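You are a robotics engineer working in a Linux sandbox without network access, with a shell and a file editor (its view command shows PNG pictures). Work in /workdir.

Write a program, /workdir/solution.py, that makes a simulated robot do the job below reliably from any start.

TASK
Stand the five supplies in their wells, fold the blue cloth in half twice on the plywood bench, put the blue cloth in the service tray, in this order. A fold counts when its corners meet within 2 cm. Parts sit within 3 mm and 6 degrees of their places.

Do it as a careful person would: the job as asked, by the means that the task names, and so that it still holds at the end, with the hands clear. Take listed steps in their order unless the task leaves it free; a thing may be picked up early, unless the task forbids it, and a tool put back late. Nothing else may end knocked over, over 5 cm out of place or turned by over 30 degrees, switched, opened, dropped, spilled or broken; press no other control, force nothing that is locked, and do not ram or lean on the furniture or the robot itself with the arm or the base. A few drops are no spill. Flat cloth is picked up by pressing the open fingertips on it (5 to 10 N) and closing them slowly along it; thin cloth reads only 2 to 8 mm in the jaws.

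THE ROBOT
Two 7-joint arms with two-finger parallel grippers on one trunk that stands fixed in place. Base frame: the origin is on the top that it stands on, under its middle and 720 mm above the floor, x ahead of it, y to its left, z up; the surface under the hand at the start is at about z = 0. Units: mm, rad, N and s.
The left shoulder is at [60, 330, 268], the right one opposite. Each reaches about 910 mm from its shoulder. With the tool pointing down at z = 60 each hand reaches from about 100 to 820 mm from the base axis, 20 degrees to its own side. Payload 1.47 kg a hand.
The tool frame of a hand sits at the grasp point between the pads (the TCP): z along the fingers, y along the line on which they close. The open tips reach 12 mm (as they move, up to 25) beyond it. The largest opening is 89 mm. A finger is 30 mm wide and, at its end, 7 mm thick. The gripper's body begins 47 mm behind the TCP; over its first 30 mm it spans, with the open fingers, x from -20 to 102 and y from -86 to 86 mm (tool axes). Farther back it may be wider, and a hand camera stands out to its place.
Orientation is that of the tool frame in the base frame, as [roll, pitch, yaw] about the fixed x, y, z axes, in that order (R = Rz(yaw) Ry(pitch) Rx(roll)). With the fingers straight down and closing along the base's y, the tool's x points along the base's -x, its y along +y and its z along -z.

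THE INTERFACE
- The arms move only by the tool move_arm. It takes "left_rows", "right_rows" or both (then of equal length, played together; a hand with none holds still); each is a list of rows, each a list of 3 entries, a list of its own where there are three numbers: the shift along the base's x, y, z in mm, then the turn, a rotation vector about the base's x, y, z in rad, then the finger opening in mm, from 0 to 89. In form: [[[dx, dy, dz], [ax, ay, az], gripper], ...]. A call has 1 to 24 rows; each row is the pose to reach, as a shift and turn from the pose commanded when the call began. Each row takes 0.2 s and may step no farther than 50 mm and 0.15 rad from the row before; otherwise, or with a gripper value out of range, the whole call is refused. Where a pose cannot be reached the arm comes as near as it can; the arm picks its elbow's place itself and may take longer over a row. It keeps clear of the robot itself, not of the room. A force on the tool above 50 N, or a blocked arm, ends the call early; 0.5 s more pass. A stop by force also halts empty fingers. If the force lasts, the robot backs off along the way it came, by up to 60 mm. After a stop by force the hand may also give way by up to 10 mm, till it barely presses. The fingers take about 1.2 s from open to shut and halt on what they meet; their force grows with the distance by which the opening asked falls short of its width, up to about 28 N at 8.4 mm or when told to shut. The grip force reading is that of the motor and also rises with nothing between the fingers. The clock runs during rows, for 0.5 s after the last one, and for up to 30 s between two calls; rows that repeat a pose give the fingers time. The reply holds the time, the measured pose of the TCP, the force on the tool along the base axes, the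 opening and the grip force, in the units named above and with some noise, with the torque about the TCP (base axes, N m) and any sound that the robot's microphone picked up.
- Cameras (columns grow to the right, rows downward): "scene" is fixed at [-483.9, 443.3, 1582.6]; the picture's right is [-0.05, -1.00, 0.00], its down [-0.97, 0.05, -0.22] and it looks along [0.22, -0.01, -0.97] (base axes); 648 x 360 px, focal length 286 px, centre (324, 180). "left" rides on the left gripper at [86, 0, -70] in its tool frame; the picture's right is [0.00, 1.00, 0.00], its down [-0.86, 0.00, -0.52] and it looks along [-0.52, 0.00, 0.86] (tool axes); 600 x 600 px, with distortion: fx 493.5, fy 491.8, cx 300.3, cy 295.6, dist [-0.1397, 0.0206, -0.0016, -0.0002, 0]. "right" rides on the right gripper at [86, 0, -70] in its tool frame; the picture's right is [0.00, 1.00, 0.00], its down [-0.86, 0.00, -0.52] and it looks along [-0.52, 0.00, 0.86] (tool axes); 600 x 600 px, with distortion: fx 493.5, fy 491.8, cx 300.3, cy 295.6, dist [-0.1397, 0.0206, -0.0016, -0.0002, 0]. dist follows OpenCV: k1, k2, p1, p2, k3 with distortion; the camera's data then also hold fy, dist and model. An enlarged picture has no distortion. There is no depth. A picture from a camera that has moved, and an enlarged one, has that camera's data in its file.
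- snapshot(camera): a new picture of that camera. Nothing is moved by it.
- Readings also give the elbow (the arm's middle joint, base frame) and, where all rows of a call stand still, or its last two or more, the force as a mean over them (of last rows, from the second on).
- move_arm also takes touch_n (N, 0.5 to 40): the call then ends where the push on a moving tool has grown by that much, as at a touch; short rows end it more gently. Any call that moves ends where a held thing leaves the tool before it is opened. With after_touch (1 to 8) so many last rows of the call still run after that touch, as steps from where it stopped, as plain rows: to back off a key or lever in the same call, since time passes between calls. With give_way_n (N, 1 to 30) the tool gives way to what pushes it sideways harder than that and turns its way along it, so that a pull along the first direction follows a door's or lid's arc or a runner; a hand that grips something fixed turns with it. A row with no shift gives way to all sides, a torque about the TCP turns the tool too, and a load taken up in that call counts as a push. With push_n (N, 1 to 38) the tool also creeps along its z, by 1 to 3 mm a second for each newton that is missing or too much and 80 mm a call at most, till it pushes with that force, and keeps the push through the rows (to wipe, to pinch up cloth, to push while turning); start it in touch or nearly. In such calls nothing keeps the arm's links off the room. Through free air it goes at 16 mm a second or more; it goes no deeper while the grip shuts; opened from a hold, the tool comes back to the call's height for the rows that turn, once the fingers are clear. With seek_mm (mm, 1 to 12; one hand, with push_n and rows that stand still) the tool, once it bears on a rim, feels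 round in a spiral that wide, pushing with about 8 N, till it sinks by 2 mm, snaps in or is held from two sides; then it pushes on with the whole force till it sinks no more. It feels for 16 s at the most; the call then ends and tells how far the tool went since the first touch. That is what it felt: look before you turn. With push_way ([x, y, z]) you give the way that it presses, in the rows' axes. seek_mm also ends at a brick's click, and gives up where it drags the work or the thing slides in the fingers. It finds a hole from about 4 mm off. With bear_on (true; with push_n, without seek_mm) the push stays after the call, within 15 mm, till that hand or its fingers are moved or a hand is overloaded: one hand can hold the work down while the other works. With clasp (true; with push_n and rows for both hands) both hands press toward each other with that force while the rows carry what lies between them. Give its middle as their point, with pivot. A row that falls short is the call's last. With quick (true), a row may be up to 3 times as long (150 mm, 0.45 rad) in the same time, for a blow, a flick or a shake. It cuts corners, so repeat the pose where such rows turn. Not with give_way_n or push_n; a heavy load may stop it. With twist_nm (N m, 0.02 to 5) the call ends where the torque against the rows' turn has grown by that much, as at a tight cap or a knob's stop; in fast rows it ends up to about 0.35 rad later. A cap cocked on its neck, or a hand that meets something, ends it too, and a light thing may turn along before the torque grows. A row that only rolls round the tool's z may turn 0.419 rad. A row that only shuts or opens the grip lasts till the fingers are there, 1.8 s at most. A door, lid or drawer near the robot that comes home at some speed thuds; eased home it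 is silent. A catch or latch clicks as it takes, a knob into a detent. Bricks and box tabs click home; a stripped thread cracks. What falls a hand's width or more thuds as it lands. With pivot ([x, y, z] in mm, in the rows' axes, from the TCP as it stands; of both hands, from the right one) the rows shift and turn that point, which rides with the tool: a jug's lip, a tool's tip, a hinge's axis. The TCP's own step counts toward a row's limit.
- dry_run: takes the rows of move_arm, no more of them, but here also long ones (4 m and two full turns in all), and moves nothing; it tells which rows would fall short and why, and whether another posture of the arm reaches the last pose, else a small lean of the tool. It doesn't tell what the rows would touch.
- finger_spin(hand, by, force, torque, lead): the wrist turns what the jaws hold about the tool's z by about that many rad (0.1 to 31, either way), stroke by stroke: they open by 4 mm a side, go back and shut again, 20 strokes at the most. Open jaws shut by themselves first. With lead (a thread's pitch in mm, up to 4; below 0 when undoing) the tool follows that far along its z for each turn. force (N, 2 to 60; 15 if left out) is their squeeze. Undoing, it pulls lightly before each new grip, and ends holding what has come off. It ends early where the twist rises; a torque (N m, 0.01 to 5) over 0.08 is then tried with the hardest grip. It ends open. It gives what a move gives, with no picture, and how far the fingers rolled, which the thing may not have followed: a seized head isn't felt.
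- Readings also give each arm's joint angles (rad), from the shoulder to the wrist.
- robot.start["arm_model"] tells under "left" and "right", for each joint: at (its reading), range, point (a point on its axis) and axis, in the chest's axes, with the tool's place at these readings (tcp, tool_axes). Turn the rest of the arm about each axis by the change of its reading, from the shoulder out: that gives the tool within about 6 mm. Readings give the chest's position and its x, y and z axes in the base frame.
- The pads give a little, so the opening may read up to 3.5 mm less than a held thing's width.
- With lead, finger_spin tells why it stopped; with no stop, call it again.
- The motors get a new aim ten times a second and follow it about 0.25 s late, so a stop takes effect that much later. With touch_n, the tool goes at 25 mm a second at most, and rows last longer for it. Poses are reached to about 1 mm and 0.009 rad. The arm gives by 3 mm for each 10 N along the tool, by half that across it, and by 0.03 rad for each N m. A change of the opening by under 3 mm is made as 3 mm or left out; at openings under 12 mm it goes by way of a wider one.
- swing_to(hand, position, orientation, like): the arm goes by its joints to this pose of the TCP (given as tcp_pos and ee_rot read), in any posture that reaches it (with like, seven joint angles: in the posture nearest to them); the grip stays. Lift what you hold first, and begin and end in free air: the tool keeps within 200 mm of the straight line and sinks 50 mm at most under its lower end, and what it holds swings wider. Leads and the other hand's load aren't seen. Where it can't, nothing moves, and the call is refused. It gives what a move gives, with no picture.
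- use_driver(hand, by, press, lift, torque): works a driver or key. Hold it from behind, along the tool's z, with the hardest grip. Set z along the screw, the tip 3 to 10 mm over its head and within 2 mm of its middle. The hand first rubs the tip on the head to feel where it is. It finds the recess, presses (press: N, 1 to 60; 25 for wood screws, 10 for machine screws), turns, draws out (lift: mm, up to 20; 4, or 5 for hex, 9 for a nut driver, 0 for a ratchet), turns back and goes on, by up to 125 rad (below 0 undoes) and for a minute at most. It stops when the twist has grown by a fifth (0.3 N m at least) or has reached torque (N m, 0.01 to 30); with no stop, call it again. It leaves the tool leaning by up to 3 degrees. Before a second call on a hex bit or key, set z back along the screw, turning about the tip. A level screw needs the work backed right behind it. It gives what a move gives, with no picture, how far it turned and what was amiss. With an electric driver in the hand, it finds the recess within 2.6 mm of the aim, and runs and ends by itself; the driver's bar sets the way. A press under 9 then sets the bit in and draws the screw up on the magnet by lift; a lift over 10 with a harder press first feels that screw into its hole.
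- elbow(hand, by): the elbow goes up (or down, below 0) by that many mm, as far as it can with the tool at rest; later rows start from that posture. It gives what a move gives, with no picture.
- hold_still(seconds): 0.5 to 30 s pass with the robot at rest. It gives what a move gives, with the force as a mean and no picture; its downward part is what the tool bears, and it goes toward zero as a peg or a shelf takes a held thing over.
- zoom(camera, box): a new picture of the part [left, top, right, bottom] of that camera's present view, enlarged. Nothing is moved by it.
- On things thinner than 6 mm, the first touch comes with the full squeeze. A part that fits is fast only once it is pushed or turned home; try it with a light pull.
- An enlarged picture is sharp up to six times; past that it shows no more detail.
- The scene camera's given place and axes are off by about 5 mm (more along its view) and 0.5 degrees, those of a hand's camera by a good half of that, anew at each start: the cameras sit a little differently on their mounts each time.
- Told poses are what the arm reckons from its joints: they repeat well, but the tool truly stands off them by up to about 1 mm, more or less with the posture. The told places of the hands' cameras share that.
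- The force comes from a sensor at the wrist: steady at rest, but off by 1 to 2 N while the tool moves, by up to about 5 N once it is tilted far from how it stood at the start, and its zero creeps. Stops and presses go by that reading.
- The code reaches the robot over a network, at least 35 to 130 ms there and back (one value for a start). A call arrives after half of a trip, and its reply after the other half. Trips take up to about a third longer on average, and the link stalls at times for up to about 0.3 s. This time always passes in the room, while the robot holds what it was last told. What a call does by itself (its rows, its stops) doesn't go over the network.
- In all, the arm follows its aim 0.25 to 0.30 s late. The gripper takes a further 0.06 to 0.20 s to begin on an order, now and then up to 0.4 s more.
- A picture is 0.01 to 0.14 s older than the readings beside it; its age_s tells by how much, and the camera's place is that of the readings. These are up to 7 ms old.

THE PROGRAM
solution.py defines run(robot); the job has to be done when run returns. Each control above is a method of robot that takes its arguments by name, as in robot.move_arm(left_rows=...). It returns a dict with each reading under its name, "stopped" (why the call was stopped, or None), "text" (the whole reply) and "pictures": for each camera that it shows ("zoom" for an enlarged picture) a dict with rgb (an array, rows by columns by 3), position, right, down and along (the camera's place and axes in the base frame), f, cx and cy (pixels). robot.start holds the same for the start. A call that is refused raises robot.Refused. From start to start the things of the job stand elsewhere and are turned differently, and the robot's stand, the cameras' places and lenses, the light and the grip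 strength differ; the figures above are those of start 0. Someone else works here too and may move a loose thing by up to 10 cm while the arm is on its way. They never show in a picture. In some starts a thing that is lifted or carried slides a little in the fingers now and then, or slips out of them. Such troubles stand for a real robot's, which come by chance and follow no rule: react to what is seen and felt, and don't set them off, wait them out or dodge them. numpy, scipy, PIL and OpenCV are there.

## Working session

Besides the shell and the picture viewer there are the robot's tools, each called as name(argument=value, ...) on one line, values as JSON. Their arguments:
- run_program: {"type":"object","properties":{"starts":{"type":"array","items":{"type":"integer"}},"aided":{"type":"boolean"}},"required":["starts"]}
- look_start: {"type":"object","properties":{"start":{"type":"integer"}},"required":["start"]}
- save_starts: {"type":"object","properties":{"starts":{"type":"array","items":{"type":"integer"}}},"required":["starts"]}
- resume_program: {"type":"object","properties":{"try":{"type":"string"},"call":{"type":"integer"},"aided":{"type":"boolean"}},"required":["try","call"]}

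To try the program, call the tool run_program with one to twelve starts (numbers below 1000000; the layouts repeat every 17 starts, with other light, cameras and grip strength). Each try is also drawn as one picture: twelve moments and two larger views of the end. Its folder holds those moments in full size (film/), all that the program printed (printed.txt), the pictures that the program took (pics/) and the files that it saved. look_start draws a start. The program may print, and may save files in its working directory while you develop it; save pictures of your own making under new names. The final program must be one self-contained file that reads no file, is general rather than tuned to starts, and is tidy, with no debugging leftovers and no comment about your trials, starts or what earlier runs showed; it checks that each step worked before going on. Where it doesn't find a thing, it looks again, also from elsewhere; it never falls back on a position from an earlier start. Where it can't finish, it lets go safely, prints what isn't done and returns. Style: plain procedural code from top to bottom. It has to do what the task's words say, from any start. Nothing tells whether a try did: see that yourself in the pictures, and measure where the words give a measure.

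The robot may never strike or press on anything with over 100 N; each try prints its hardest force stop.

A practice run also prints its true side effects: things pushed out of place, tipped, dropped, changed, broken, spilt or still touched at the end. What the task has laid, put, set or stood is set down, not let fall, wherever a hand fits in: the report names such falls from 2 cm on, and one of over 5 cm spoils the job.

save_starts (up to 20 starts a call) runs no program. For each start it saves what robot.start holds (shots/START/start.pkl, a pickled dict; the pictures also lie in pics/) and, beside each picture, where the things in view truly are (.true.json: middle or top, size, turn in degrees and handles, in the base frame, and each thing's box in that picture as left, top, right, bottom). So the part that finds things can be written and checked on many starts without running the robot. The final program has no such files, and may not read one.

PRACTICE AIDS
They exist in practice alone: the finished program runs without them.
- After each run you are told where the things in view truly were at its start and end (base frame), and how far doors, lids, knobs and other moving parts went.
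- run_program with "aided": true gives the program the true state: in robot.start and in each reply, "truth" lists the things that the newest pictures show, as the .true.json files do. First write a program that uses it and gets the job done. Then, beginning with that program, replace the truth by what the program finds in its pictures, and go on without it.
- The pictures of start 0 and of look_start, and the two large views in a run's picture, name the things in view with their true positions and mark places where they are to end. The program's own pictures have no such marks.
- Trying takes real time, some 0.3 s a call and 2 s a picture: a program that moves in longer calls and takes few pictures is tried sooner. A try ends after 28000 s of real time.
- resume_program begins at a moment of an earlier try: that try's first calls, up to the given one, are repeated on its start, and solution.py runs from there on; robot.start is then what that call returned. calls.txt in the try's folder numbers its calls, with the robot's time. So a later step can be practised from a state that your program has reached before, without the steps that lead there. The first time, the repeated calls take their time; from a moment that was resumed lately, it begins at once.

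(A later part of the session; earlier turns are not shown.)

run_program(starts=[0,1,2,3,4,5,6,7,8,15], aided=true)

```text
start 0: the program ran to its end; ended at 299 s after 114 calls; force stops 0; side effects: none; picture: runs/038_start0/film.png
truly, at the start (base frame, mm): contact spray can middle [162.0, -55.0, 62.0], turned 104.0 degrees; flux bottle middle [249.0, 13.0, 47.0], turned -58.0 degrees; solder tube middle [131.0, 18.0, 47.0], turned -116.0 degrees; paste jar middle [175.0, 136.0, 36.0], turned -151.0 degrees; blue cloth middle [616.0, -557.0, 20.0], its own corners [[680.0, -662.0, 4.0], [686.0, -559.0, 2.0], [576.0, -476.0, 1.0], [577.0, -641.0, 5.0]], 24% lying open; plywood bench top [134.0, -219.0, 0.0], turned 135.0 degrees; service tray top [370.0, -153.0, 4.0], turned 135.0 degrees; service tray middle [346.0, -177.0, 15.0], turned 135.0 degrees; supplies mat middle [203.0, 25.0, 6.0], turned 136.0 degrees
truly, at the end (base frame, mm): contact spray can middle [162.0, -55.0, 62.0], turned 104.0 degrees; flux bottle middle [249.0, 13.0, 47.0], turned -58.0 degrees; solder tube middle [131.0, 18.0, 47.0], turned -116.0 degrees; glue tube middle [242.0, 77.0, 42.0], turned 148.0 degrees; paste jar middle [175.0, 136.0, 36.0], turned -151.0 degrees; blue cloth middle [356.0, -152.0, 9.0], its own corners [[353.0, -267.0, 5.0], [336.0, -252.0, 12.0], [370.0, -264.0, 9.0], [347.0, -265.0, 6.0]], 26% lying open; plywood bench top [134.0, -219.0, 0.0], turned 135.0 degrees; service tray top [370.0, -153.0, 4.0], turned 135.0 degrees; service tray middle [346.0, -177.0, 15.0], turned 135.0 degrees; supplies mat middle [203.0, 25.0, 6.0], turned 136.0 degrees
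variant True
flat 129

start 1: the program ran to its end; ended at 216 s after 93 calls; force stops 0; side effects: screen cloth is still touched; picture: runs/038_start1/film.png
truly, at the start (base frame, mm): contact spray can middle [99.0, 173.0, 62.0], turned 23.0 degrees; flux bottle middle [139.0, 110.0, 47.0], turned 151.0 degrees; glue tube middle [10.0, 170.0, 10.0], turned 43.0 degrees; paste jar middle [194.0, 144.0, 36.0], turned -33.0 degrees; blue cloth middle [483.0, -496.0, 21.0], its own corners [[532.0, -598.0, 8.0], [554.0, -506.0, 1.0], [461.0, -427.0, 1.0], [420.0, -587.0, 9.0]], 22% lying open; plywood bench top [64.0, -148.0, 0.0], turned 135.0 degrees; service tray top [300.0, -82.0, 4.0], turned 135.0 degrees; service tray middle [276.0, -106.0, 15.0], turned 135.0 degrees; supplies mat middle [134.0, 106.0, 6.0], turned 135.0 degrees
truly, at the end (base frame, mm): contact spray can middle [99.0, 173.0, 62.0], turned 23.0 degrees; flux bottle middle [139.0, 110.0, 47.0], turned 151.0 degrees; glue tube middle [10.0, 170.0, 10.0], turned 43.0 degrees; paste jar middle [194.0, 144.0, 36.0], turned -33.0 degrees; blue cloth middle [523.0, -210.0, 9.0], its own corners [[441.0, -384.0, 68.0], [573.0, -145.0, 2.0], [671.0, -105.0, -51.0], [611.0, -185.0, 1.0]], 35% lying open; plywood bench top [64.0, -148.0, 0.0], turned 135.0 degrees; service tray top [300.0, -82.0, 4.0], turned 135.0 degrees; service tray middle [276.0, -106.0, 15.0], turned 135.0 degrees
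variant False
late

start 2: the program ran to its end; ended at 210 s after 91 calls; force stops 0; side effects: screen cloth is still touched; picture: runs/038_start2/film.png
truly, at the start (base frame, mm): contact spray can middle [147.0, -28.0, 62.0], turned -109.0 degrees; flux bottle middle [65.0, 171.0, 16.0], turned 45.0 degrees; solder tube middle [249.0, 184.0, 12.0], turned -36.0 degrees; glue tube middle [120.0, 214.0, 10.0], turned 40.0 degrees; paste jar middle [124.0, 49.0, 36.0], turned 52.0 degrees; blue cloth middle [532.0, -486.0, 24.0], its own corners [[607.0, -559.0, 3.0], [600.0, -480.0, 1.0], [505.0, -403.0, 2.0], [486.0, -577.0, 1.0]], 19% lying open; plywood bench top [99.0, -184.0, 0.0], turned 135.0 degrees; service tray top [335.0, -117.0, 4.0], turned 135.0 degrees; service tray middle [311.0, -141.0, 15.0], turned 135.0 degrees; supplies mat middle [170.0, 71.0, 6.0], turned 135.0 degrees
truly, at the end (base frame, mm): contact spray can middle [147.0, -28.0, 62.0], turned -109.0 degrees; flux bottle middle [65.0, 171.0, 16.0], turned 45.0 degrees; solder tube middle [249.0, 184.0, 12.0], turned -36.0 degrees; glue tube middle [120.0, 214.0, 10.0], turned 40.0 degrees; paste jar middle [124.0, 49.0, 36.0], turned 52.0 degrees; blue cloth middle [517.0, -233.0, 12.0], its own corners [[559.0, -193.0, 2.0], [648.0, -87.0, -2.0], [606.0, -182.0, 3.0], [434.0, -375.0, 53.0]], 37% lying open; plywood bench top [99.0, -184.0, 0.0], turned 135.0 degrees; service tray top [335.0, -117.0, 4.0], turned 135.0 degrees; service tray middle [311.0, -141.0, 15.0], turned 135.0 degrees; supplies mat middle [170.0, 71.0, 6.0], turned 135.0 degrees
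variant True
late

start 3: the program ran to its end; ended at 303 s after 125 calls; force stops 0; side effects: none; picture: runs/038_start3/film.png
truly, at the start (base frame, mm): contact spray can middle [182.0, -20.0, 62.0], turned 41.0 degrees; flux bottle middle [325.0, 113.0, 16.0], turned 134.0 degrees; paste jar middle [181.0, 157.0, 36.0], turned 10.0 degrees; blue cloth middle [650.0, -525.0, 22.0], its own corners [[656.0, -648.0, 17.0], [724.0, -587.0, 17.0], [642.0, -451.0, 2.0], [537.0, -532.0, 1.0]], 21% lying open; plywood bench top [134.0, -219.0, 0.0], turned 135.0 degrees; service tray top [370.0, -153.0, 4.0], turned 135.0 degrees; service tray middle [346.0, -177.0, 15.0], turned 135.0 degrees; supplies mat middle [184.0, 44.0, 6.0], turned 134.0 degrees
truly, at the end (base frame, mm): contact spray can middle [182.0, -20.0, 62.0], turned 41.0 degrees; flux bottle middle [325.0, 113.0, 16.0], turned 134.0 degrees; solder tube middle [167.0, 37.0, 47.0], turned -2.0 degrees; glue tube middle [190.0, 77.0, 42.0], turned 97.0 degrees; paste jar middle [181.0, 157.0, 36.0], turned 10.0 degrees; blue cloth middle [381.0, -151.0, 12.0], its own corners [[360.0, -278.0, 5.0], [372.0, -228.0, 22.0], [444.0, -239.0, 15.0], [468.0, -226.0, 38.0]], 29% lying open; plywood bench top [134.0, -219.0, 0.0], turned 135.0 degrees; service tray top [370.0, -153.0, 4.0], turned 135.0 degrees; service tray middle [346.0, -177.0, 15.0], turned 135.0 degrees; supplies mat middle [184.0, 44.0, 6.0], turned 134.0 degrees
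variant True
flat 189

start 4: the program ran to its end; ended at 301 s after 119 calls; force stops 0; side effects: none; picture: runs/038_start4/film.png
truly, at the start (base frame, mm): contact spray can middle [235.0, 30.0, 62.0], turned 41.0 degrees; flux bottle middle [128.0, -6.0, 47.0], turned 164.0 degrees; solder tube middle [314.0, 61.0, 47.0], turned -116.0 degrees; glue tube middle [131.0, -85.0, 10.0], turned 129.0 degrees; blue cloth middle [640.0, -556.0, 21.0], its own corners [[640.0, -674.0, 1.0], [713.0, -604.0, 1.0], [637.0, -485.0, 1.0], [590.0, -624.0, 6.0]], 21% lying open; plywood bench top [134.0, -219.0, 0.0], turned 135.0 degrees; service tray top [370.0, -153.0, 4.0], turned 135.0 degrees; service tray middle [346.0, -177.0, 15.0], turned 135.0 degrees; supplies mat middle [176.0, 69.0, 6.0], turned 131.0 degrees
truly, at the end (base frame, mm): contact spray can middle [235.0, 30.0, 62.0], turned 41.0 degrees; flux bottle middle [128.0, -6.0, 47.0], turned 164.0 degrees; solder tube middle [314.0, 61.0, 47.0], turned -116.0 degrees; glue tube middle [131.0, -85.0, 10.0], turned 129.0 degrees; paste jar middle [188.0, 87.0, 36.0], turned 138.0 degrees; blue cloth middle [352.0, -150.0, 9.0], its own corners [[326.0, -264.0, 7.0], [334.0, -250.0, 8.0], [368.0, -265.0, 7.0], [318.0, -256.0, 7.0]], 27% lying open; plywood bench top [134.0, -219.0, 0.0], turned 135.0 degrees; service tray top [370.0, -153.0, 4.0], turned 135.0 degrees; service tray middle [346.0, -177.0, 15.0], turned 135.0 degrees; supplies mat middle [176.0, 69.0, 6.0], turned 131.0 degrees
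variant True
flat 127

start 5: the program ran to its end; ended at 199 s after 84 calls; force stops 0; side effects: screen cloth is still touched; picture: runs/038_start5/film.png
truly, at the start (base frame, mm): contact spray can middle [87.0, -57.0, 19.0], turned 140.0 degrees; flux bottle middle [132.0, 176.0, 47.0], turned 153.0 degrees; paste jar middle [249.0, 142.0, 36.0], turned -78.0 degrees; blue cloth middle [589.0, -484.0, 22.0], its own corners [[658.0, -576.0, 10.0], [662.0, -492.0, 1.0], [576.0, -359.0, 2.0], [535.0, -576.0, 1.0]], 23% lying open; plywood bench top [99.0, -184.0, 0.0], turned 135.0 degrees; service tray top [335.0, -117.0, 4.0], turned 135.0 degrees; service tray middle [311.0, -141.0, 15.0], turned 135.0 degrees; supplies mat middle [183.0, 85.0, 6.0], turned 141.0 degrees
truly, at the end (base frame, mm): contact spray can middle [87.0, -57.0, 19.0], turned 140.0 degrees; paste jar middle [249.0, 142.0, 36.0], turned -78.0 degrees; blue cloth middle [604.0, -394.0, 3.0], its own corners [[814.0, -471.0, 5.0], [642.0, -209.0, 25.0], [380.0, -338.0, 1.0], [667.0, -505.0, 1.0]], 78% lying open; plywood bench top [99.0, -184.0, 0.0], turned 135.0 degrees; service tray top [335.0, -117.0, 4.0], turned 135.0 degrees; service tray middle [311.0, -141.0, 15.0], turned 135.0 degrees
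variant True
late

start 6: the program ran to its end; ended at 208 s after 95 calls; force stops 0; side effects: screen cloth is still touched; picture: runs/038_start6/film.png
truly, at the start (base frame, mm): contact spray can middle [184.0, 59.0, 62.0], turned 41.0 degrees; flux bottle middle [196.0, -39.0, 47.0], turned -137.0 degrees; solder tube middle [183.0, 159.0, 47.0], turned -149.0 degrees; glue tube middle [263.0, 112.0, 42.0], turned -81.0 degrees; paste jar middle [240.0, 6.0, 36.0], turned -123.0 degrees; blue cloth middle [583.0, -537.0, 22.0], its own corners [[600.0, -658.0, 1.0], [649.0, -555.0, 1.0], [581.0, -459.0, 1.0], [526.0, -615.0, 2.0]], 22% lying open; service tray top [370.0, -153.0, 4.0], turned 135.0 degrees; service tray middle [346.0, -177.0, 15.0], turned 135.0 degrees; supplies mat middle [198.0, 42.0, 6.0], turned 134.0 degrees
truly, at the end (base frame, mm): contact spray can middle [184.0, 59.0, 62.0], turned 41.0 degrees; flux bottle middle [196.0, -39.0, 47.0], turned -137.0 degrees; solder tube middle [183.0, 159.0, 47.0], turned -149.0 degrees; glue tube middle [263.0, 112.0, 42.0], turned -81.0 degrees; paste jar middle [240.0, 6.0, 36.0], turned -123.0 degrees; blue cloth middle [532.0, -288.0, 14.0], its own corners [[583.0, -344.0, 1.0], [625.0, -126.0, 7.0], [663.0, -224.0, 19.0], [519.0, -368.0, 5.0]], 33% lying open; plywood bench top [134.0, -219.0, 0.0], turned 135.0 degrees; service tray top [370.0, -153.0, 4.0], turned 135.0 degrees; service tray middle [346.0, -177.0, 15.0], turned 135.0 degrees; supplies mat middle [198.0, 42.0, 6.0], turned 134.0 degrees
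variant True
late

start 7: the program ran to its end; ended at 247 s after 112 calls; force stops 0; side effects: screen cloth is still touched; picture: runs/038_start7/film.png
truly, at the start (base frame, mm): contact spray can middle [141.0, -39.0, 62.0], turned -34.0 degrees; flux bottle middle [105.0, 116.0, 47.0], turned -11.0 degrees; solder tube middle [122.0, 40.0, 47.0], turned 132.0 degrees; glue tube middle [243.0, 185.0, 10.0], turned -52.0 degrees; paste jar middle [233.0, 48.0, 36.0], turned 19.0 degrees; blue cloth middle [528.0, -497.0, 20.0], its own corners [[628.0, -580.0, 9.0], [605.0, -502.0, 1.0], [489.0, -401.0, 1.0], [509.0, -562.0, 26.0]], 24% lying open; plywood bench top [99.0, -184.0, 0.0], turned 135.0 degrees; service tray top [335.0, -117.0, 4.0], turned 135.0 degrees; service tray middle [311.0, -141.0, 15.0], turned 135.0 degrees; supplies mat middle [163.0, 76.0, 6.0], turned 132.0 degrees
truly, at the end (base frame, mm): contact spray can middle [141.0, -39.0, 62.0], turned -34.0 degrees; flux bottle middle [105.0, 116.0, 47.0], turned -11.0 degrees; solder tube middle [122.0, 40.0, 47.0], turned 132.0 degrees; glue tube middle [243.0, 185.0, 10.0], turned -52.0 degrees; paste jar middle [233.0, 48.0, 36.0], turned 19.0 degrees; blue cloth middle [577.0, -399.0, 4.0], its own corners [[783.0, -461.0, 1.0], [581.0, -560.0, 37.0], [395.0, -322.0, 13.0], [606.0, -179.0, 1.0]], 70% lying open; plywood bench top [99.0, -184.0, 0.0], turned 135.0 degrees; service tray top [335.0, -117.0, 4.0], turned 135.0 degrees; service tray middle [311.0, -141.0, 15.0], turned 135.0 degrees; radio front middle [329.0, -350.0, -337.0], turned 135.0 degrees; speaker ring middle [240.0, -240.0, -343.0], turned 135.0 degrees
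variant False
late

start 8: the program ran to its end; ended at 302 s after 131 calls; force stops 0; side effects: none; picture: runs/038_start8/film.png
truly, at the start (base frame, mm): contact spray can middle [76.0, 152.0, 19.0], turned -132.0 degrees; flux bottle middle [118.0, 45.0, 47.0], turned 135.0 degrees; solder tube middle [151.0, -103.0, 12.0], turned 139.0 degrees; glue tube middle [312.0, 3.0, 42.0], turned -110.0 degrees; paste jar middle [273.0, 175.0, 22.0], turned -47.0 degrees; blue cloth middle [590.0, -598.0, 21.0], its own corners [[658.0, -687.0, 8.0], [667.0, -590.0, 1.0], [561.0, -501.0, 1.0], [540.0, -690.0, 1.0]], 20% lying open; plywood bench top [134.0, -219.0, 0.0], turned 135.0 degrees; service tray top [370.0, -153.0, 4.0], turned 135.0 degrees; service tray middle [346.0, -177.0, 15.0], turned 135.0 degrees; supplies mat middle [205.0, 35.0, 6.0], turned 135.0 degrees
truly, at the end (base frame, mm): contact spray can middle [76.0, 152.0, 19.0], turned -132.0 degrees; flux bottle middle [118.0, 45.0, 47.0], turned 135.0 degrees; solder tube middle [151.0, -103.0, 12.0], turned 139.0 degrees; glue tube middle [312.0, 3.0, 42.0], turned -110.0 degrees; paste jar middle [273.0, 175.0, 22.0], turned -47.0 degrees; blue cloth middle [343.0, -146.0, 10.0], its own corners [[328.0, -270.0, 6.0], [291.0, -239.0, 19.0], [326.0, -255.0, 10.0], [321.0, -241.0, 7.0]], 26% lying open; plywood bench top [134.0, -219.0, 0.0], turned 135.0 degrees; service tray top [370.0, -153.0, 4.0], turned 135.0 degrees; service tray middle [346.0, -177.0, 15.0], turned 135.0 degrees; supplies mat middle [205.0, 35.0, 6.0], turned 135.0 degrees
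variant True
flat 147

start 15: the program ran to its end; ended at 205 s after 86 calls; force stops 0; side effects: screen cloth is still touched; picture: runs/038_start15/film.png
truly, at the start (base frame, mm): contact spray can middle [216.0, 65.0, 62.0], turned -113.0 degrees; flux bottle middle [114.0, 159.0, 47.0], turned 14.0 degrees; solder tube middle [125.0, 67.0, 47.0], turned 105.0 degrees; glue tube middle [171.0, 123.0, 42.0], turned 141.0 degrees; paste jar middle [237.0, 149.0, 36.0], turned 62.0 degrees; blue cloth middle [558.0, -431.0, 22.0], its own corners [[617.0, -528.0, 10.0], [620.0, -424.0, 1.0], [548.0, -343.0, 1.0], [523.0, -533.0, 2.0]], 20% lying open; plywood bench top [134.0, -149.0, 0.0], turned 135.0 degrees; service tray top [371.0, -82.0, 4.0], turned 135.0 degrees; service tray middle [346.0, -106.0, 15.0], turned 135.0 degrees; supplies mat middle [197.0, 119.0, 6.0], turned 135.0 degrees
truly, at the end (base frame, mm): solder tube middle [125.0, 67.0, 47.0], turned 105.0 degrees; blue cloth middle [620.0, -320.0, 5.0], its own corners [[850.0, -320.0, 4.0], [637.0, -148.0, 1.0], [440.0, -308.0, 2.0], [606.0, -490.0, 1.0]], 68% lying open; plywood bench top [134.0, -149.0, 0.0], turned 135.0 degrees; service tray top [371.0, -82.0, 4.0], turned 135.0 degrees; service tray middle [346.0, -106.0, 15.0], turned 135.0 degrees
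variant False
late
```

```bash
cd /workdir; cat dev/seq.py dev/raw.py src/0_debug.py; for s in 0 3 4 8; do echo == $s; grep -E "CLOTH|pinched|span|pick|lifted|edges|>>" runs/038_start$s/log.txt | cut -c1-220; done
```

```text
import sys,glob,cv2,numpy as np
# seq.py run ncols start[:offset]... : rows of top views (SKIP env: tags to leave out)
import os
run=sys.argv[1]; n=int(sys.argv[2]); rows=[]; skip=os.environ.get('SKIP','trail').split(','); only=os.environ.get('ONLY')
sz=int(1560/n)
for s in sys.argv[3:]:
    s,_,k0=s.partition(':'); k0=int(k0 or 0)
    fs=[f for f in sorted(glob.glob(f'/workdir/runs/{run}_start{s}/K*.png')) if not any(k and k in f for k in skip) and (not only or any(k in f for k in only.split(',')))][k0:][:n]; ims=[]
    for f in fs:
        im=cv2.imread(f); H,W=im.shape[:2]
        im=im[60:680,0:600]; im=cv2.resize(im,(sz,int(sz*620/600)),interpolation=cv2.INTER_AREA)
        cv2.putText(im,s+' '+f.split('/')[-1][1:-4],(2,12),0,0.4,(0,255,255),1); ims.append(im)
    ims+=[np.zeros((int(sz*620/600),sz,3),np.uint8)]*(n-len(ims)); rows.append(np.hstack(ims))
cv2.imwrite('/tmp/m.png',np.vstack(rows))
import sys,pickle,cv2,numpy as np
# raw.py cols size pkl... : raw pictures with true corners
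sys.path.insert(0,'/workdir/dev'); from lib import *
cols,sz=int(sys.argv[1]),int(sys.argv[2]); ims=[]
for f in sys.argv[3:]:
    d=pickle.load(open(f,'rb')); p=d['picture']; C=[t for t in d['truth'] if t['name']=='blue cloth' and 'centre' in t]
    C=np.array(C[0]['own_corners'])@d['frame']; c=C.mean(0)[:2]; 
    low=np.round([d['tray'][0]-130,-400]); o=cloth_outline(top_view(p,low,(1100,500),2.),low)
    c=(o.min(0)+o.max(0))/2; h=int(np.ptp(o,axis=0).max()/2+20); k=sz/(2*h)
    u,v=np.meshgrid(c[0]-h+np.arange(sz)/k,c[1]+h-np.arange(sz)/k)
    im=np.ascontiguousarray(colours_at(p,np.dstack([u,v,np.full(u.shape,2.)]))[...,::-1]); im=np.clip(im*(200/np.percentile(im,97)),0,255).astype(np.uint8)
    for i,q in enumerate(C):
        x=(int((q[0]-c[0]+h)*k),int((c[1]+h-q[1])*k)); cv2.circle(im,x,2,(0,0,255),-1); cv2.putText(im,f'{i}',(x[0]+4,x[1]),0,0.35,(0,255,255),1)
    cv2.putText(im,f.split('runs/')[-1][:-4],(2,12),0,0.4,(0,255,255),1); ims.append(im)
ims+=[np.zeros_like(ims[0])]*(-len(ims)%cols)
cv2.imwrite('/tmp/m.png',np.vstack([np.hstack(ims[i:i+cols]) for i in range(0,len(ims),cols)]))
import pickle
import numpy as np
LOG = open('log.txt', 'a', buffering=1)
np.set_printoptions(precision=1, suppress=True, linewidth=200)
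def note(*a): print(*a, file=LOG)
def log(r, hs, tag=''):
    for h in hs:
        p = pose(h)
        note(f"{r['time']:6.1f} {tag} {h[0]} {p[:3]} l{np.degrees(p[3:5]).round()} y{np.degrees(p[5]):.0f} F{S['frame'].T@r[h+'_wrist_force']} w{r[h+'_gripper_width']} q{np.round(r[h+'_joint angles'],1).tolist()}")
    std = ('time:', 'left_', 'right_', 'chest', 'left joints', 'right joints', 'stops so far')
    for l in r['text'].split('\n'):
        if not l.startswith(std): note('    >>', l)
def truth(name):
    for t in S.get('truth') or []:
        if t['name'] == name and 'centre' in t: return t
def true_corners(tag=''):
    t = truth('blue cloth')
    if not t: return None
    C = np.array(t['own_corners']) @ S['frame']
    d = [round(size(C[i] - C[j])) for i, j in ((0, 1), (1, 2), (2, 3), (3, 0), (0, 2), (1, 3))]
    note('   CLOTH', tag, round(S['reply']['time']), C.round().astype(int).tolist(), d, t['lies_open'], t['top_z']); return C
def keep(tag, **what):
    S['n'] = S.get('n', 0) + 1
    file = f"K{S['n']:02d}_{tag}"
    pickle.dump(dict(what, truth=S.get('truth'), frame=S['frame'], tray=S.get('tray')), open(file + '.pkl', 'wb'))
    return file
def keep_cloth(tag, picture, top, low, outline, marks=()):
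    C = true_corners(tag)
    name = keep(tag, picture=picture)
    im = np.ascontiguousarray(top[..., ::-1].astype(np.uint8))
    at = lambda p: tuple(int(x) for x in np.asarray(p)[:2] - low)
    if outline is not None: cv2.drawContours(im, [(outline - low).astype(np.int32)[:, None]], -1, (255, 255, 255), 1)
    for p in marks: cv2.circle(im, at(p), 7, (0, 255, 255), 1)
    for p in C if C is not None else []: cv2.circle(im, at(p), 4, (0, 0, 255), -1)
    cv2.imwrite(name + '.png', im[::-1])

def true_place(name):
    t = truth(name)
    return t and (np.array(t['centre']) @ S['frame'], t['tilt'])
== 0
   CLOTH heap 25 [[949, 13, 4], [880, 90, 2], [744, 71, 1], [861, -45, 5]] [103, 138, 165, 105, 213, 136] 0.24 63.0
   pinched {'right': 2.7}
   CLOTH trail 53 [[622, 30, 63], [544, 296, 2], [609, 388, -56], [609, 288, 1]] [284, 127, 115, 266, 378, 65] 0.34 80.0
   CLOTH trail 55 [[631, -19, 47], [556, 254, 2], [623, 391, -2], [620, 245, 1]] [287, 152, 146, 269, 413, 64] 0.36 67.0
   CLOTH trail 57 [[639, -65, 44], [561, 205, 2], [627, 344, 1], [625, 198, 1]] [284, 154, 146, 267, 412, 64] 0.37 67.0
   pinched {'left': 1.9}
   span 378 393 1.9 2.3
   CLOTH wide 93 [[965, 204, 10], [673, 81, 7], [560, 328, 2], [669, 65, 1]] [317, 272, 285, 328, 424, 17] 0.5 26.0
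   pick (array([669.,  65.]), array([0.3, 0.9]), np.float32(0.32612547)) 298
   pinched {'right': 1.9}
   span 271 269 1.9 1.9
   CLOTH wide 122 [[890, 332, 3], [553, 334, 2], [596, 46, 2], [880, 7, 6]] [337, 291, 286, 325, 410, 462] 0.93 29.0
   edges [551. 332.] [887. 332.] [0.93, 1.0, 1.0]
   CLOTH spread 129 [[890, 332, 3], [553, 334, 2], [564, 8, 1], [880, 7, 6]] [337, 326, 316, 325, 460, 462] 0.95 13.0
   edges [551. 332.] [887. 332.] [0.93, 1.0, 1.0]
   pinched {'left': 2.7, 'right': 2.3}
   CLOTH hang 165 [[899, 394, -84], [565, 405, -119], [554, 409, -111], [878, 392, -116]] [336, 14, 325, 38, 346, 314] 0.12 51.0
   CLOTH strip 180 [[808, 13, 4], [689, 328, 4], [673, 344, 1], [817, 42, 1]] [337, 22, 334, 30, 357, 314] 0.51 27.0
   pinched {'left': 1.9, 'right': 2.3}
   pinched {'left': 2.7, 'right': 3.4}
   pinched {'left': 2.7, 'right': 4.2}
   CLOTH lifted 254 [[760, 180, 42], [754, 199, 54], [738, 198, 21], [758, 187, 47]] [23, 37, 35, 8, 35, 15] 0.07 207.0
   lifted 2.7 4.2
   CLOTH hang 257 [[746, 390, -115], [755, 421, -97], [734, 414, -130], [752, 400, -107]] [38, 40, 33, 14, 31, 24] 0.07 55.0
   CLOTH square 272 [[771, 218, 1], [772, 209, 7], [783, 244, 1], [772, 214, 2]] [11, 37, 32, 5, 28, 7] 0.27 19.0
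   pinched {'right': 3.0}
   CLOTH tray 299 [[438, 61, 5], [416, 59, 12], [448, 75, 9], [433, 58, 6]] [24, 36, 23, 6, 18, 18] 0.26 35.0
== 3
   CLOTH heap 23 [[922, 6, 17], [927, 97, 17], [773, 135, 2], [756, 4, 1]] [91, 160, 133, 167, 198, 196] 0.21 71.0
   pinched {'right': 2.8}
   CLOTH trail 48 [[629, 31, 63], [613, 190, 3], [614, 385, 12], [643, 221, 1]] [171, 195, 168, 200, 358, 43] 0.34 89.0
   CLOTH trail 50 [[637, -16, 46], [619, 149, 2], [618, 344, 12], [648, 180, 1]] [172, 195, 167, 202, 362, 43] 0.35 74.0
   pinched {'left': 2.0}
   span 341 356 2.0 2.8
   CLOTH wide 87 [[928, 209, 5], [771, 156, 3], [561, 344, 4], [684, 78, 4]] [165, 281, 293, 277, 391, 117] 0.45 34.0
   pick (array([683.,  79.]), array([0.3, 1. ]), np.float32(0.29705778)) 293
   pinched {'right': 2.0}
   span 264 262 2.0 2.0
   CLOTH wide 120 [[907, 339, 1], [581, 342, 20], [584, 45, 7], [882, 14, 10]] [327, 297, 300, 326, 436, 445] 0.94 31.0
   pick (array([884.,  14.]), array([-0.8,  0.6]), np.float32(0.23644097)) 306
   pinched {'right': 2.0}
   span 274 272 2.0 2.0
   CLOTH wide 149 [[915, 338, 1], [585, 346, 17], [583, 45, 7], [885, 12, 7]] [331, 301, 303, 327, 443, 449] 0.93 30.0
   pick (array([885.,  13.]), array([-0.5,  0.9]), np.float32(0.20560084)) 307
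   pinched {'right': 2.0}
   span 287 285 2.0 2.0
   CLOTH wide 181 [[922, 314, 1], [597, 344, 17], [584, 45, 7], [890, 44, 1]] [327, 299, 306, 272, 432, 419] 0.85 30.0
   edges [591. 349.] [919. 315.] [0.88, 1.0, 0.79]
   CLOTH spread 189 [[922, 314, 1], [597, 344, 17], [570, 44, 1], [890, 44, 1]] [327, 301, 320, 272, 444, 419] 0.87 18.0
   edges [591. 349.] [919. 315.] [0.88, 1.0, 0.81]
   pinched {'left': 2.5, 'right': 2.8}
   CLOTH hang 221 [[883, 401, -103], [565, 425, -111], [550, 417, -112], [875, 396, -100]] [319, 17, 326, 10, 334, 312] 0.12 48.0
   CLOTH strip 237 [[814, 30, 1], [680, 326, 19], [677, 342, 9], [795, 36, 2]] [325, 19, 328, 19, 340, 313] 0.49 19.0
   pinched {'left': 2.8, 'right': 11.5}
   CLOTH lifted 260 [[755, 178, 30], [729, 218, 54], [689, 192, 13], [687, 115, 4]] [54, 63, 78, 97, 69, 123] 0.11 199.0
   lifted 2.8 11.5
   CLOTH hang 263 [[748, 400, -121], [742, 441, -91], [687, 429, -139], [653, 391, -167]] [51, 74, 58, 106, 69, 128] 0.11 51.0
   CLOTH square 277 [[776, 239, 1], [759, 228, 18], [738, 325, 1], [741, 356, 1]] [27, 100, 31, 123, 94, 130] 0.3 33.0
   pinched {'right': 2.8}
   CLOTH tray 303 [[451, 58, 5], [424, 102, 22], [483, 145, 15], [491, 171, 38]] [54, 73, 36, 124, 93, 97] 0.29 39.0
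== 4
   CLOTH heap 23 [[929, -24, 1], [931, 77, 1], [793, 107, 1], [858, -24, 6]] [101, 141, 147, 71, 189, 125] 0.21 64.0
   pinched {'right': 3.1}
   CLOTH trail 48 [[632, 41, 58], [580, 221, 2], [561, 398, -22], [619, 262, 1]] [195, 180, 150, 228, 373, 57] 0.41 86.0
   CLOTH trail 50 [[641, -7, 40], [588, 177, 2], [564, 364, 1], [627, 218, 1]] [196, 188, 159, 229, 381, 57] 0.41 72.0
   CLOTH trail 52 [[648, -54, 38], [595, 128, 2], [570, 315, 1], [634, 170, 1]] [193, 189, 159, 227, 379, 57] 0.42 73.0
   pinched {'left': 2.3}
   span 346 361 2.1 3.1
   CLOTH wide 84 [[938, 225, 6], [732, 97, 1], [554, 348, 0], [698, 100, 1]] [242, 307, 287, 270, 403, 34] 0.45 36.0
   pick (array([694.,  70.]), array([0.1, 1. ]), np.float32(0.35448423)) 306
   pinched {'right': 2.1}
   span 275 273 2.1 2.1
   CLOTH wide 118 [[948, 286, 5], [619, 348, 1], [581, 39, 1], [882, 57, 1]] [335, 311, 302, 239, 443, 393] 0.87 27.0
   edges [621. 348.] [948. 287.] [0.95, 1.0, 1.0]
   CLOTH spread 127 [[948, 286, 5], [619, 348, 1], [561, 27, 1], [882, 57, 1]] [335, 326, 322, 239, 466, 393] 0.88 21.0
   edges [621. 347.] [948. 287.] [0.96, 1.0, 1.0]
   pinched {'left': 2.3, 'right': 2.3}
   CLOTH hang 162 [[874, 407, -102], [543, 413, -103], [557, 341, -99], [868, 403, -105]] [331, 74, 317, 8, 324, 325] 0.13 56.0
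   CLOTH strip 176 [[812, 49, 5], [666, 344, 3], [657, 359, 1], [809, 59, 1]] [329, 18, 336, 12, 347, 318] 0.5 24.0
   pinched {'left': 2.7, 'right': 2.1}
   pinched {'left': 3.1, 'right': 3.1}
   pinched {'left': 4.8, 'right': 3.6}
   pinched {'left': 3.1, 'right': 3.6}
   CLOTH lifted 262 [[767, 198, 50], [733, 221, 48], [711, 221, 20], [754, 201, 59]] [41, 36, 61, 16, 67, 31] 0.08 210.0
   lifted 3.1 3.6
   CLOTH hang 266 [[753, 392, -101], [745, 420, -96], [717, 426, -128], [747, 397, -89]] [29, 43, 57, 14, 56, 24] 0.07 65.0
   CLOTH square 278 [[762, 204, 1], [765, 221, 2], [769, 259, 3], [758, 202, 3]] [17, 38, 58, 5, 55, 20] 0.28 24.0
   pinched {'right': 3.1}
   CLOTH tray 301 [[417, 44, 7], [413, 59, 8], [448, 73, 7], [406, 44, 7]] [16, 37, 51, 11, 42, 17] 0.27 33.0
== 8
   CLOTH heap 24 [[951, -21, 8], [889, 54, 1], [751, 42, 1], [870, -106, 1]] [98, 138, 190, 118, 210, 162] 0.2 61.0
   pinched {'right': 4.0}
   CLOTH trail 54 [[622, 41, 67], [496, 252, 1], [507, 405, -37], [503, 260, 3]] [255, 158, 150, 257, 396, 11] 0.31 80.0
   CLOTH trail 56 [[631, -6, 51], [499, 209, 1], [504, 381, 0], [506, 216, 3]] [258, 173, 165, 260, 411, 11] 0.32 67.0
   CLOTH trail 58 [[640, -54, 48], [504, 161, 1], [509, 334, 1], [512, 168, 3]] [259, 173, 165, 261, 412, 11] 0.32 68.0
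   pinched {'left': 2.4}
   span 370 385 2.4 4.0
   CLOTH wide 86 [[952, 207, 8], [665, 83, 1], [532, 354, 7], [660, 64, 3]] [313, 302, 317, 326, 445, 19] 0.45 37.0
   pick (array([662.,  63.]), array([0.4, 0.9]), np.float32(0.29776675)) 298
   pinched {'right': 1.6}
   pinched {'right': 1.2}
   pinched {'right': 2.0}
   span 265 263 2.4 1.6
   CLOTH wide 139 [[906, 323, 1], [570, 334, 4], [554, 23, 4], [865, 8, 2]] [336, 311, 312, 318, 462, 440] 0.91 21.0
   edges [571. 331.] [906. 321.] [0.98, 1.0, 1.0]
   CLOTH spread 147 [[906, 323, 1], [570, 334, 4], [554, 13, 3], [865, 8, 2]] [336, 321, 311, 318, 469, 440] 0.92 18.0
   edges [571. 331.] [906. 320.] [0.97, 1.0, 1.0]
   pinched {'left': 1.6, 'right': 2.4}
   CLOTH hang 173 [[882, 395, -105], [550, 393, -129], [531, 381, -105], [862, 390, -109]] [333, 33, 331, 21, 351, 312] 0.11 52.0
   CLOTH strip 187 [[819, 38, 1], [692, 346, 4], [653, 355, 3], [810, 58, 1]] [334, 39, 336, 22, 357, 312] 0.51 19.0
   pinched {'left': 3.2, 'right': 3.6}
   pinched {'left': 3.6, 'right': 3.6}
   pinched {'left': 3.2, 'right': 3.6}
   pinched {'left': 3.6, 'right': 3.6}
   CLOTH lifted 262 [[745, 186, 31], [765, 226, 64], [747, 211, 28], [747, 199, 45]] [56, 43, 20, 20, 25, 38] 0.09 209.0
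   lifted 3.6 3.6
   CLOTH hang 266 [[750, 406, -116], [764, 419, -82], [736, 409, -117], [735, 401, -103]] [39, 45, 16, 20, 14, 40] 0.08 62.0
   CLOTH square 280 [[771, 220, 1], [769, 197, 2], [771, 242, 3], [757, 228, 3]] [23, 45, 20, 17, 22, 34] 0.27 25.0
   pinched {'right': 4.4}
   CLOTH tray 302 [[423, 41, 6], [375, 37, 19], [411, 50, 10], [397, 57, 7]] [50, 40, 15, 30, 16, 32] 0.26 36.0
```

```bash
cd /workdir; cat src/1_motion.py
```

```text
import cv2
import numpy as np
from scipy.optimize import least_squares
from scipy.spatial.transform import Rotation as Rot

HANDS = ('left', 'right')
DEG = np.pi / 180
DOWN = np.diag([-1., 1., -1.])
SHOULDER_Z = 268
MAST_RADIUS = 55
CAMERA_AT = np.array([86., 0., -70.])
CAMERA_TILT = 31.15 * DEG
U, V, UP = np.array([1., 0.]), np.array([0., 1.]), np.array([0., 0., 1.])

# What is known while the program runs: the robot, its last reply, the bench frame and so on.
S = {}


# ---------------------------------------------------------------- geometry
# All places are in the bench frame: u along the bench, v across it, z up.
# A pose is [u, v, z, lean toward u, lean toward v, yaw, finger opening].

def size(v):
    return float(np.linalg.norm(v))


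def unit(v):
    return np.asarray(v, float) / max(size(v), 1e-9)


def heading(v):
    return np.arctan2(v[1], v[0])


def way(angle):
    return np.array([np.cos(angle), np.sin(angle)])


def across(v):
    return np.array([-v[1], v[0]])


def turning(a, b):
    """The shortest rotation from one direction to another."""
    normal = np.cross(a, b)
    return Rot.from_rotvec(unit(normal) * np.arctan2(size(normal), np.dot(a, b))).as_matrix()


def shoulder(hand):
    return (S['frame'].T @ [60, 330 if hand == 'left' else -330, 0])[:2]


def axes(p):
    return Rot.from_rotvec([p[4], -p[3], 0]).as_matrix() @ Rot.from_euler('z', p[5]).as_matrix() @ DOWN


def lean_and_yaw(R):
    lean = unit(R[:2, 2]) * np.arccos(np.clip(-R[2, 2], -1, 1))
    turn = Rot.from_rotvec([lean[1], -lean[0], 0]).as_matrix().T @ R @ DOWN
    return lean, np.arctan2(turn[1, 0], turn[0, 0])


def make_pose(hand, at, yaw, lean=(0, 0), grip=None):
    """A pose whose yaw is unwound into the range of the wrist."""
    outward = heading(np.asarray(at)[:2] - shoulder(hand))
    return np.array([*at, *lean, outward + (yaw - outward) % (2 * np.pi), S['grip'][hand] if grip is None else grip])


def pose_with(hand, at, R, grip=None):
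    lean, yaw = lean_and_yaw(R)
    return make_pose(hand, at, yaw, lean, grip)


def pose(hand):
    """The present pose of a hand."""
    reply, frame = S['reply'], S['frame']
    at = frame.T @ reply[hand + '_tcp_pos']
    lean, yaw = lean_and_yaw(frame.T @ Rot.from_euler('xyz', reply[hand + '_ee_rot']).as_matrix())
    q = reply[hand + '_joint angles']
    wound = heading(at[:2] - shoulder(hand)) + np.pi + (q[6] + q[4] * np.cos(q[5])) * (1 if hand == 'left' else -1)
    return np.array([*at, *lean, wound + (yaw - wound + np.pi) % (2 * np.pi) - np.pi, S['grip'][hand]])


def backed_off(p, distance):
    return np.array([*(p[:3] - axes(p)[:, 2] * distance), *p[3:]])


def shifted(p, by=(0, 0), up=0, grip=None):
    return np.array([p[0] + by[0], p[1] + by[1], p[2] + up, *p[3:6], p[6] if grip is None else grip])


def raised(p, z):
    return shifted(p, up=max(0, z - p[2]))


def tip_length(opening):
    return np.interp(opening, [40, 50, 60, 70, 80, 89], [24.5, 22.6, 21, 18.5, 15.5, 12])


def tip_height(p):
    """The height of the lowest corner of the fingertips."""
    R = axes(p)
    return p[2] + R[2, 2] * tip_length(p[6]) - 15 * abs(R[2, 0]) - (p[6] / 2 + 5) * abs(R[2, 1])


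def stretch_of(hand, p):
    """The distance from shoulder to wrist that a pose needs."""
    z = axes(p)[:, 2]
    d = p[:3] - 247 * z - [*shoulder(hand), SHOULDER_Z]
    return size(d - 76 * unit(d - z * (d @ z)))


def leaning(hand, at, point, yaw, toward=None, least=0, grip=None):
    """The pose that puts a point of the tool at a place, leaning no more than its reach needs."""
    toward = unit(np.asarray(at)[:2] - shoulder(hand) if toward is None else toward)
    for angle in np.arange(least, 88, 2) * DEG:
        p = make_pose(hand, at, yaw, toward * angle, grip)
        p[:3] -= axes(p) @ point
        p[2] += max(0, 2 - tip_height(p))
        if stretch_of(hand, p) < 624 - 14 * angle:
            break
    return p


def camera_pose(hand, at, target, yaw, grip=89):
    """The pose that has the hand's camera at a place, looking at a target."""
    along = unit(np.subtract(target, at))
    down = np.array([*way(yaw), 0])
    down = unit(down - along * (down @ along))
    c, s = np.cos(CAMERA_TILT), np.sin(CAMERA_TILT)
    R = np.array([np.cross(down, along), down, along]).T @ [[0, 1, 0], [-c, 0, -s], [-s, 0, c]]
    return pose_with(hand, at - R @ CAMERA_AT, R, grip)


# ---------------------------------------------------------------- motion

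def opening(hand):
    return S['reply'][hand + '_gripper_width']


def rows_to(hand, poses):
    now, frame = pose(hand), S['frame']
    return [[(frame @ (p[:3] - now[:3])).tolist(),
             (frame @ Rot.from_matrix(axes(p) @ axes(now).T).as_rotvec()).tolist(),
             float(np.clip(p[6], 0, 89))] for p in poses]


def move(paths, step=45., turn=0.135, **options):
    """Moves the hands together through their lists of poses; False if a call ended early."""
    stops = {hand: [pose(hand), *path] for hand, path in paths.items()}
    rows = {hand: [] for hand in paths}
    for i in range(min(map(len, paths.values()))):
        legs = {hand: stops[hand][i + 1] - stops[hand][i] for hand in paths}
        n = int(np.ceil(max(max(1, size(d[:3]) / step, (size(d[3:5]) + abs(d[5])) / turn) for d in legs.values())))
        for hand, d in legs.items():
            rows[hand] += [stops[hand][i] + d * k / n for k in range(1, n + 1)]
    while any(rows.values()):
        batch = {hand: rows_to(hand, rows[hand][:24]) for hand in paths}
        n = min([len(r) for r in batch.values()] + [i for r in batch.values() for i, x in enumerate(r) if size(x[1]) > 2.4])
        reply = S['reply'] = S['robot'].move_arm(**{hand + '_rows': r[:n] for hand, r in batch.items()}, **options)
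        for hand in paths:
            S['grip'][hand] = rows[hand][n - 1][6]
            del rows[hand][:n]
        log(reply, paths)  #DBG
        if reply['stopped'] or 'short by' in reply['text']:
            return False
    return True


def move_fast(paths):
    return move(paths, step=120, turn=0.38, quick=True)


def rehearse(hand, poses):
    """What the robot says of a way through poses, without moving."""
    text = S['robot'].dry_run(**{hand + '_rows': rows_to(hand, poses)})['text']
    note('   dry', poses[-1][:3], np.round(poses[-1][3:6] / DEG), text[:230].replace('\n', ' '))  #DBG
    return text


def reachable(hand, poses):
    return 'short by' not in rehearse(hand, poses)


def elbow_up_joints(hand, p):
    """Rough joint angles of the plain posture, elbow up, for a pose."""
    side = 1 if hand == 'right' else -1
    wrist = p[:3] - 247 * axes(p)[:, 2] - [*shoulder(hand), SHOULDER_Z]
    outward, out = heading(wrist), size(wrist[:2]) - 60
    far = np.clip(np.hypot(out, wrist[2]), 120, 640)
    rise = np.arctan2(wrist[2], out) + np.arccos(np.clip((298**2 + far**2 - 351**2) / (2 * 298 * far), -1, 1))
    q2 = np.pi / 2 - rise - 0.18
    q4 = np.pi + 0.39 - np.arccos(np.clip((298**2 + 351**2 - far**2) / (2 * 298 * 351), -1, 1))
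    q6 = max(0.3, q4 - q2 - p[3:5] @ way(outward))
    q1 = outward + heading(S['frame'][:2, 0])
    return [float(q) for q in (side * q1, q2, 0, q4, 0, q6, side * (np.pi - p[5] + outward))]


def swing(hand, p):
    """Takes a hand through free air by its joints; False where there is no such way."""
    frame = S['frame']
    try:
        S['reply'] = S['robot'].swing_to(hand=hand, position=(frame @ p[:3]).tolist(), like=elbow_up_joints(hand, p),
                                         orientation=Rot.from_matrix(frame @ axes(p)).as_euler('xyz').tolist())
        log(S['reply'], [hand], 'swing')  #DBG
    except S['robot'].Refused as e:
        note('swing refused', p, e)  #DBG
        return False
    return not S['reply']['stopped']


def travel(hand, p):
    """Takes an empty hand through free air to a pose."""
    if swing(hand, p):
        return abs(p[6] - S['grip'][hand]) < 3 or move({hand: [p]})
    return move({hand: [p]})


# ---------------------------------------------------------------- cameras

def corrected(picture, error):
    """The picture with its camera shifted and turned a little, in its own axes."""
    R = np.array([picture['right'], picture['down'], picture['along']]).T
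    right, down, along = (R @ Rot.from_rotvec(error[3:]).as_matrix()).T
    return dict(picture, position=picture['position'] + R @ error[:3], right=right, down=down, along=along)


def in_frame(picture, frame):
    return dict(picture, **{key: frame.T @ picture[key] for key in ('position', 'right', 'down', 'along')})


def take_picture(hand):
    reply = S['robot'].snapshot(camera=hand)
    S['truth'] = reply.get('truth')  #DBG
    return corrected(in_frame(reply['pictures'][hand], S['frame']), S['camera error'].get(hand, np.zeros(6)))


def project(picture, points):
    """The pixels at which points appear; NaN for those far outside the view."""
    d = np.asarray(points, float) - picture['position']
    depth = d @ picture['along']
    depth = np.where(depth > 1, depth, np.nan)
    x, y = d @ picture['right'] / depth, d @ picture['down'] / depth
    k1, k2, p1, p2, k3 = picture.get('dist', np.zeros(5))
    r2 = x * x + y * y
    scale = np.where(r2 < 1.3, 1 + r2 * (k1 + r2 * (k2 + r2 * k3)), np.nan)
    return np.stack([picture['cx'] + picture['f'] * (x * scale + 2 * p1 * x * y + p2 * (r2 + 2 * x * x)),
                     picture['cy'] + picture.get('fy', picture['f']) * (y * scale + p1 * (r2 + 2 * y * y) + 2 * p2 * x * y)], -1)


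def sample(image, pixels):
    """An image's values at a two-dimensional array of pixels; zero outside it."""
    pixels = np.nan_to_num(pixels, nan=-9).astype(np.float32)
    return cv2.remap(image, pixels[..., 0], pixels[..., 1], cv2.INTER_LINEAR)


def colours_at(picture, points):
    return sample(picture['rgb'].astype(np.float32), project(picture, points))


def disc(diameter):
    return cv2.getStructuringElement(cv2.MORPH_ELLIPSE, (diameter, diameter))


def top_view(picture, low, high, z):
    """The picture as a map of the plane at height z, one pixel a millimetre; rows run along v."""
    u, v = np.meshgrid(np.arange(low[0], high[0]), np.arange(low[1], high[1]))
    return colours_at(picture, np.dstack([u, v, np.full(u.shape, z)]))
```

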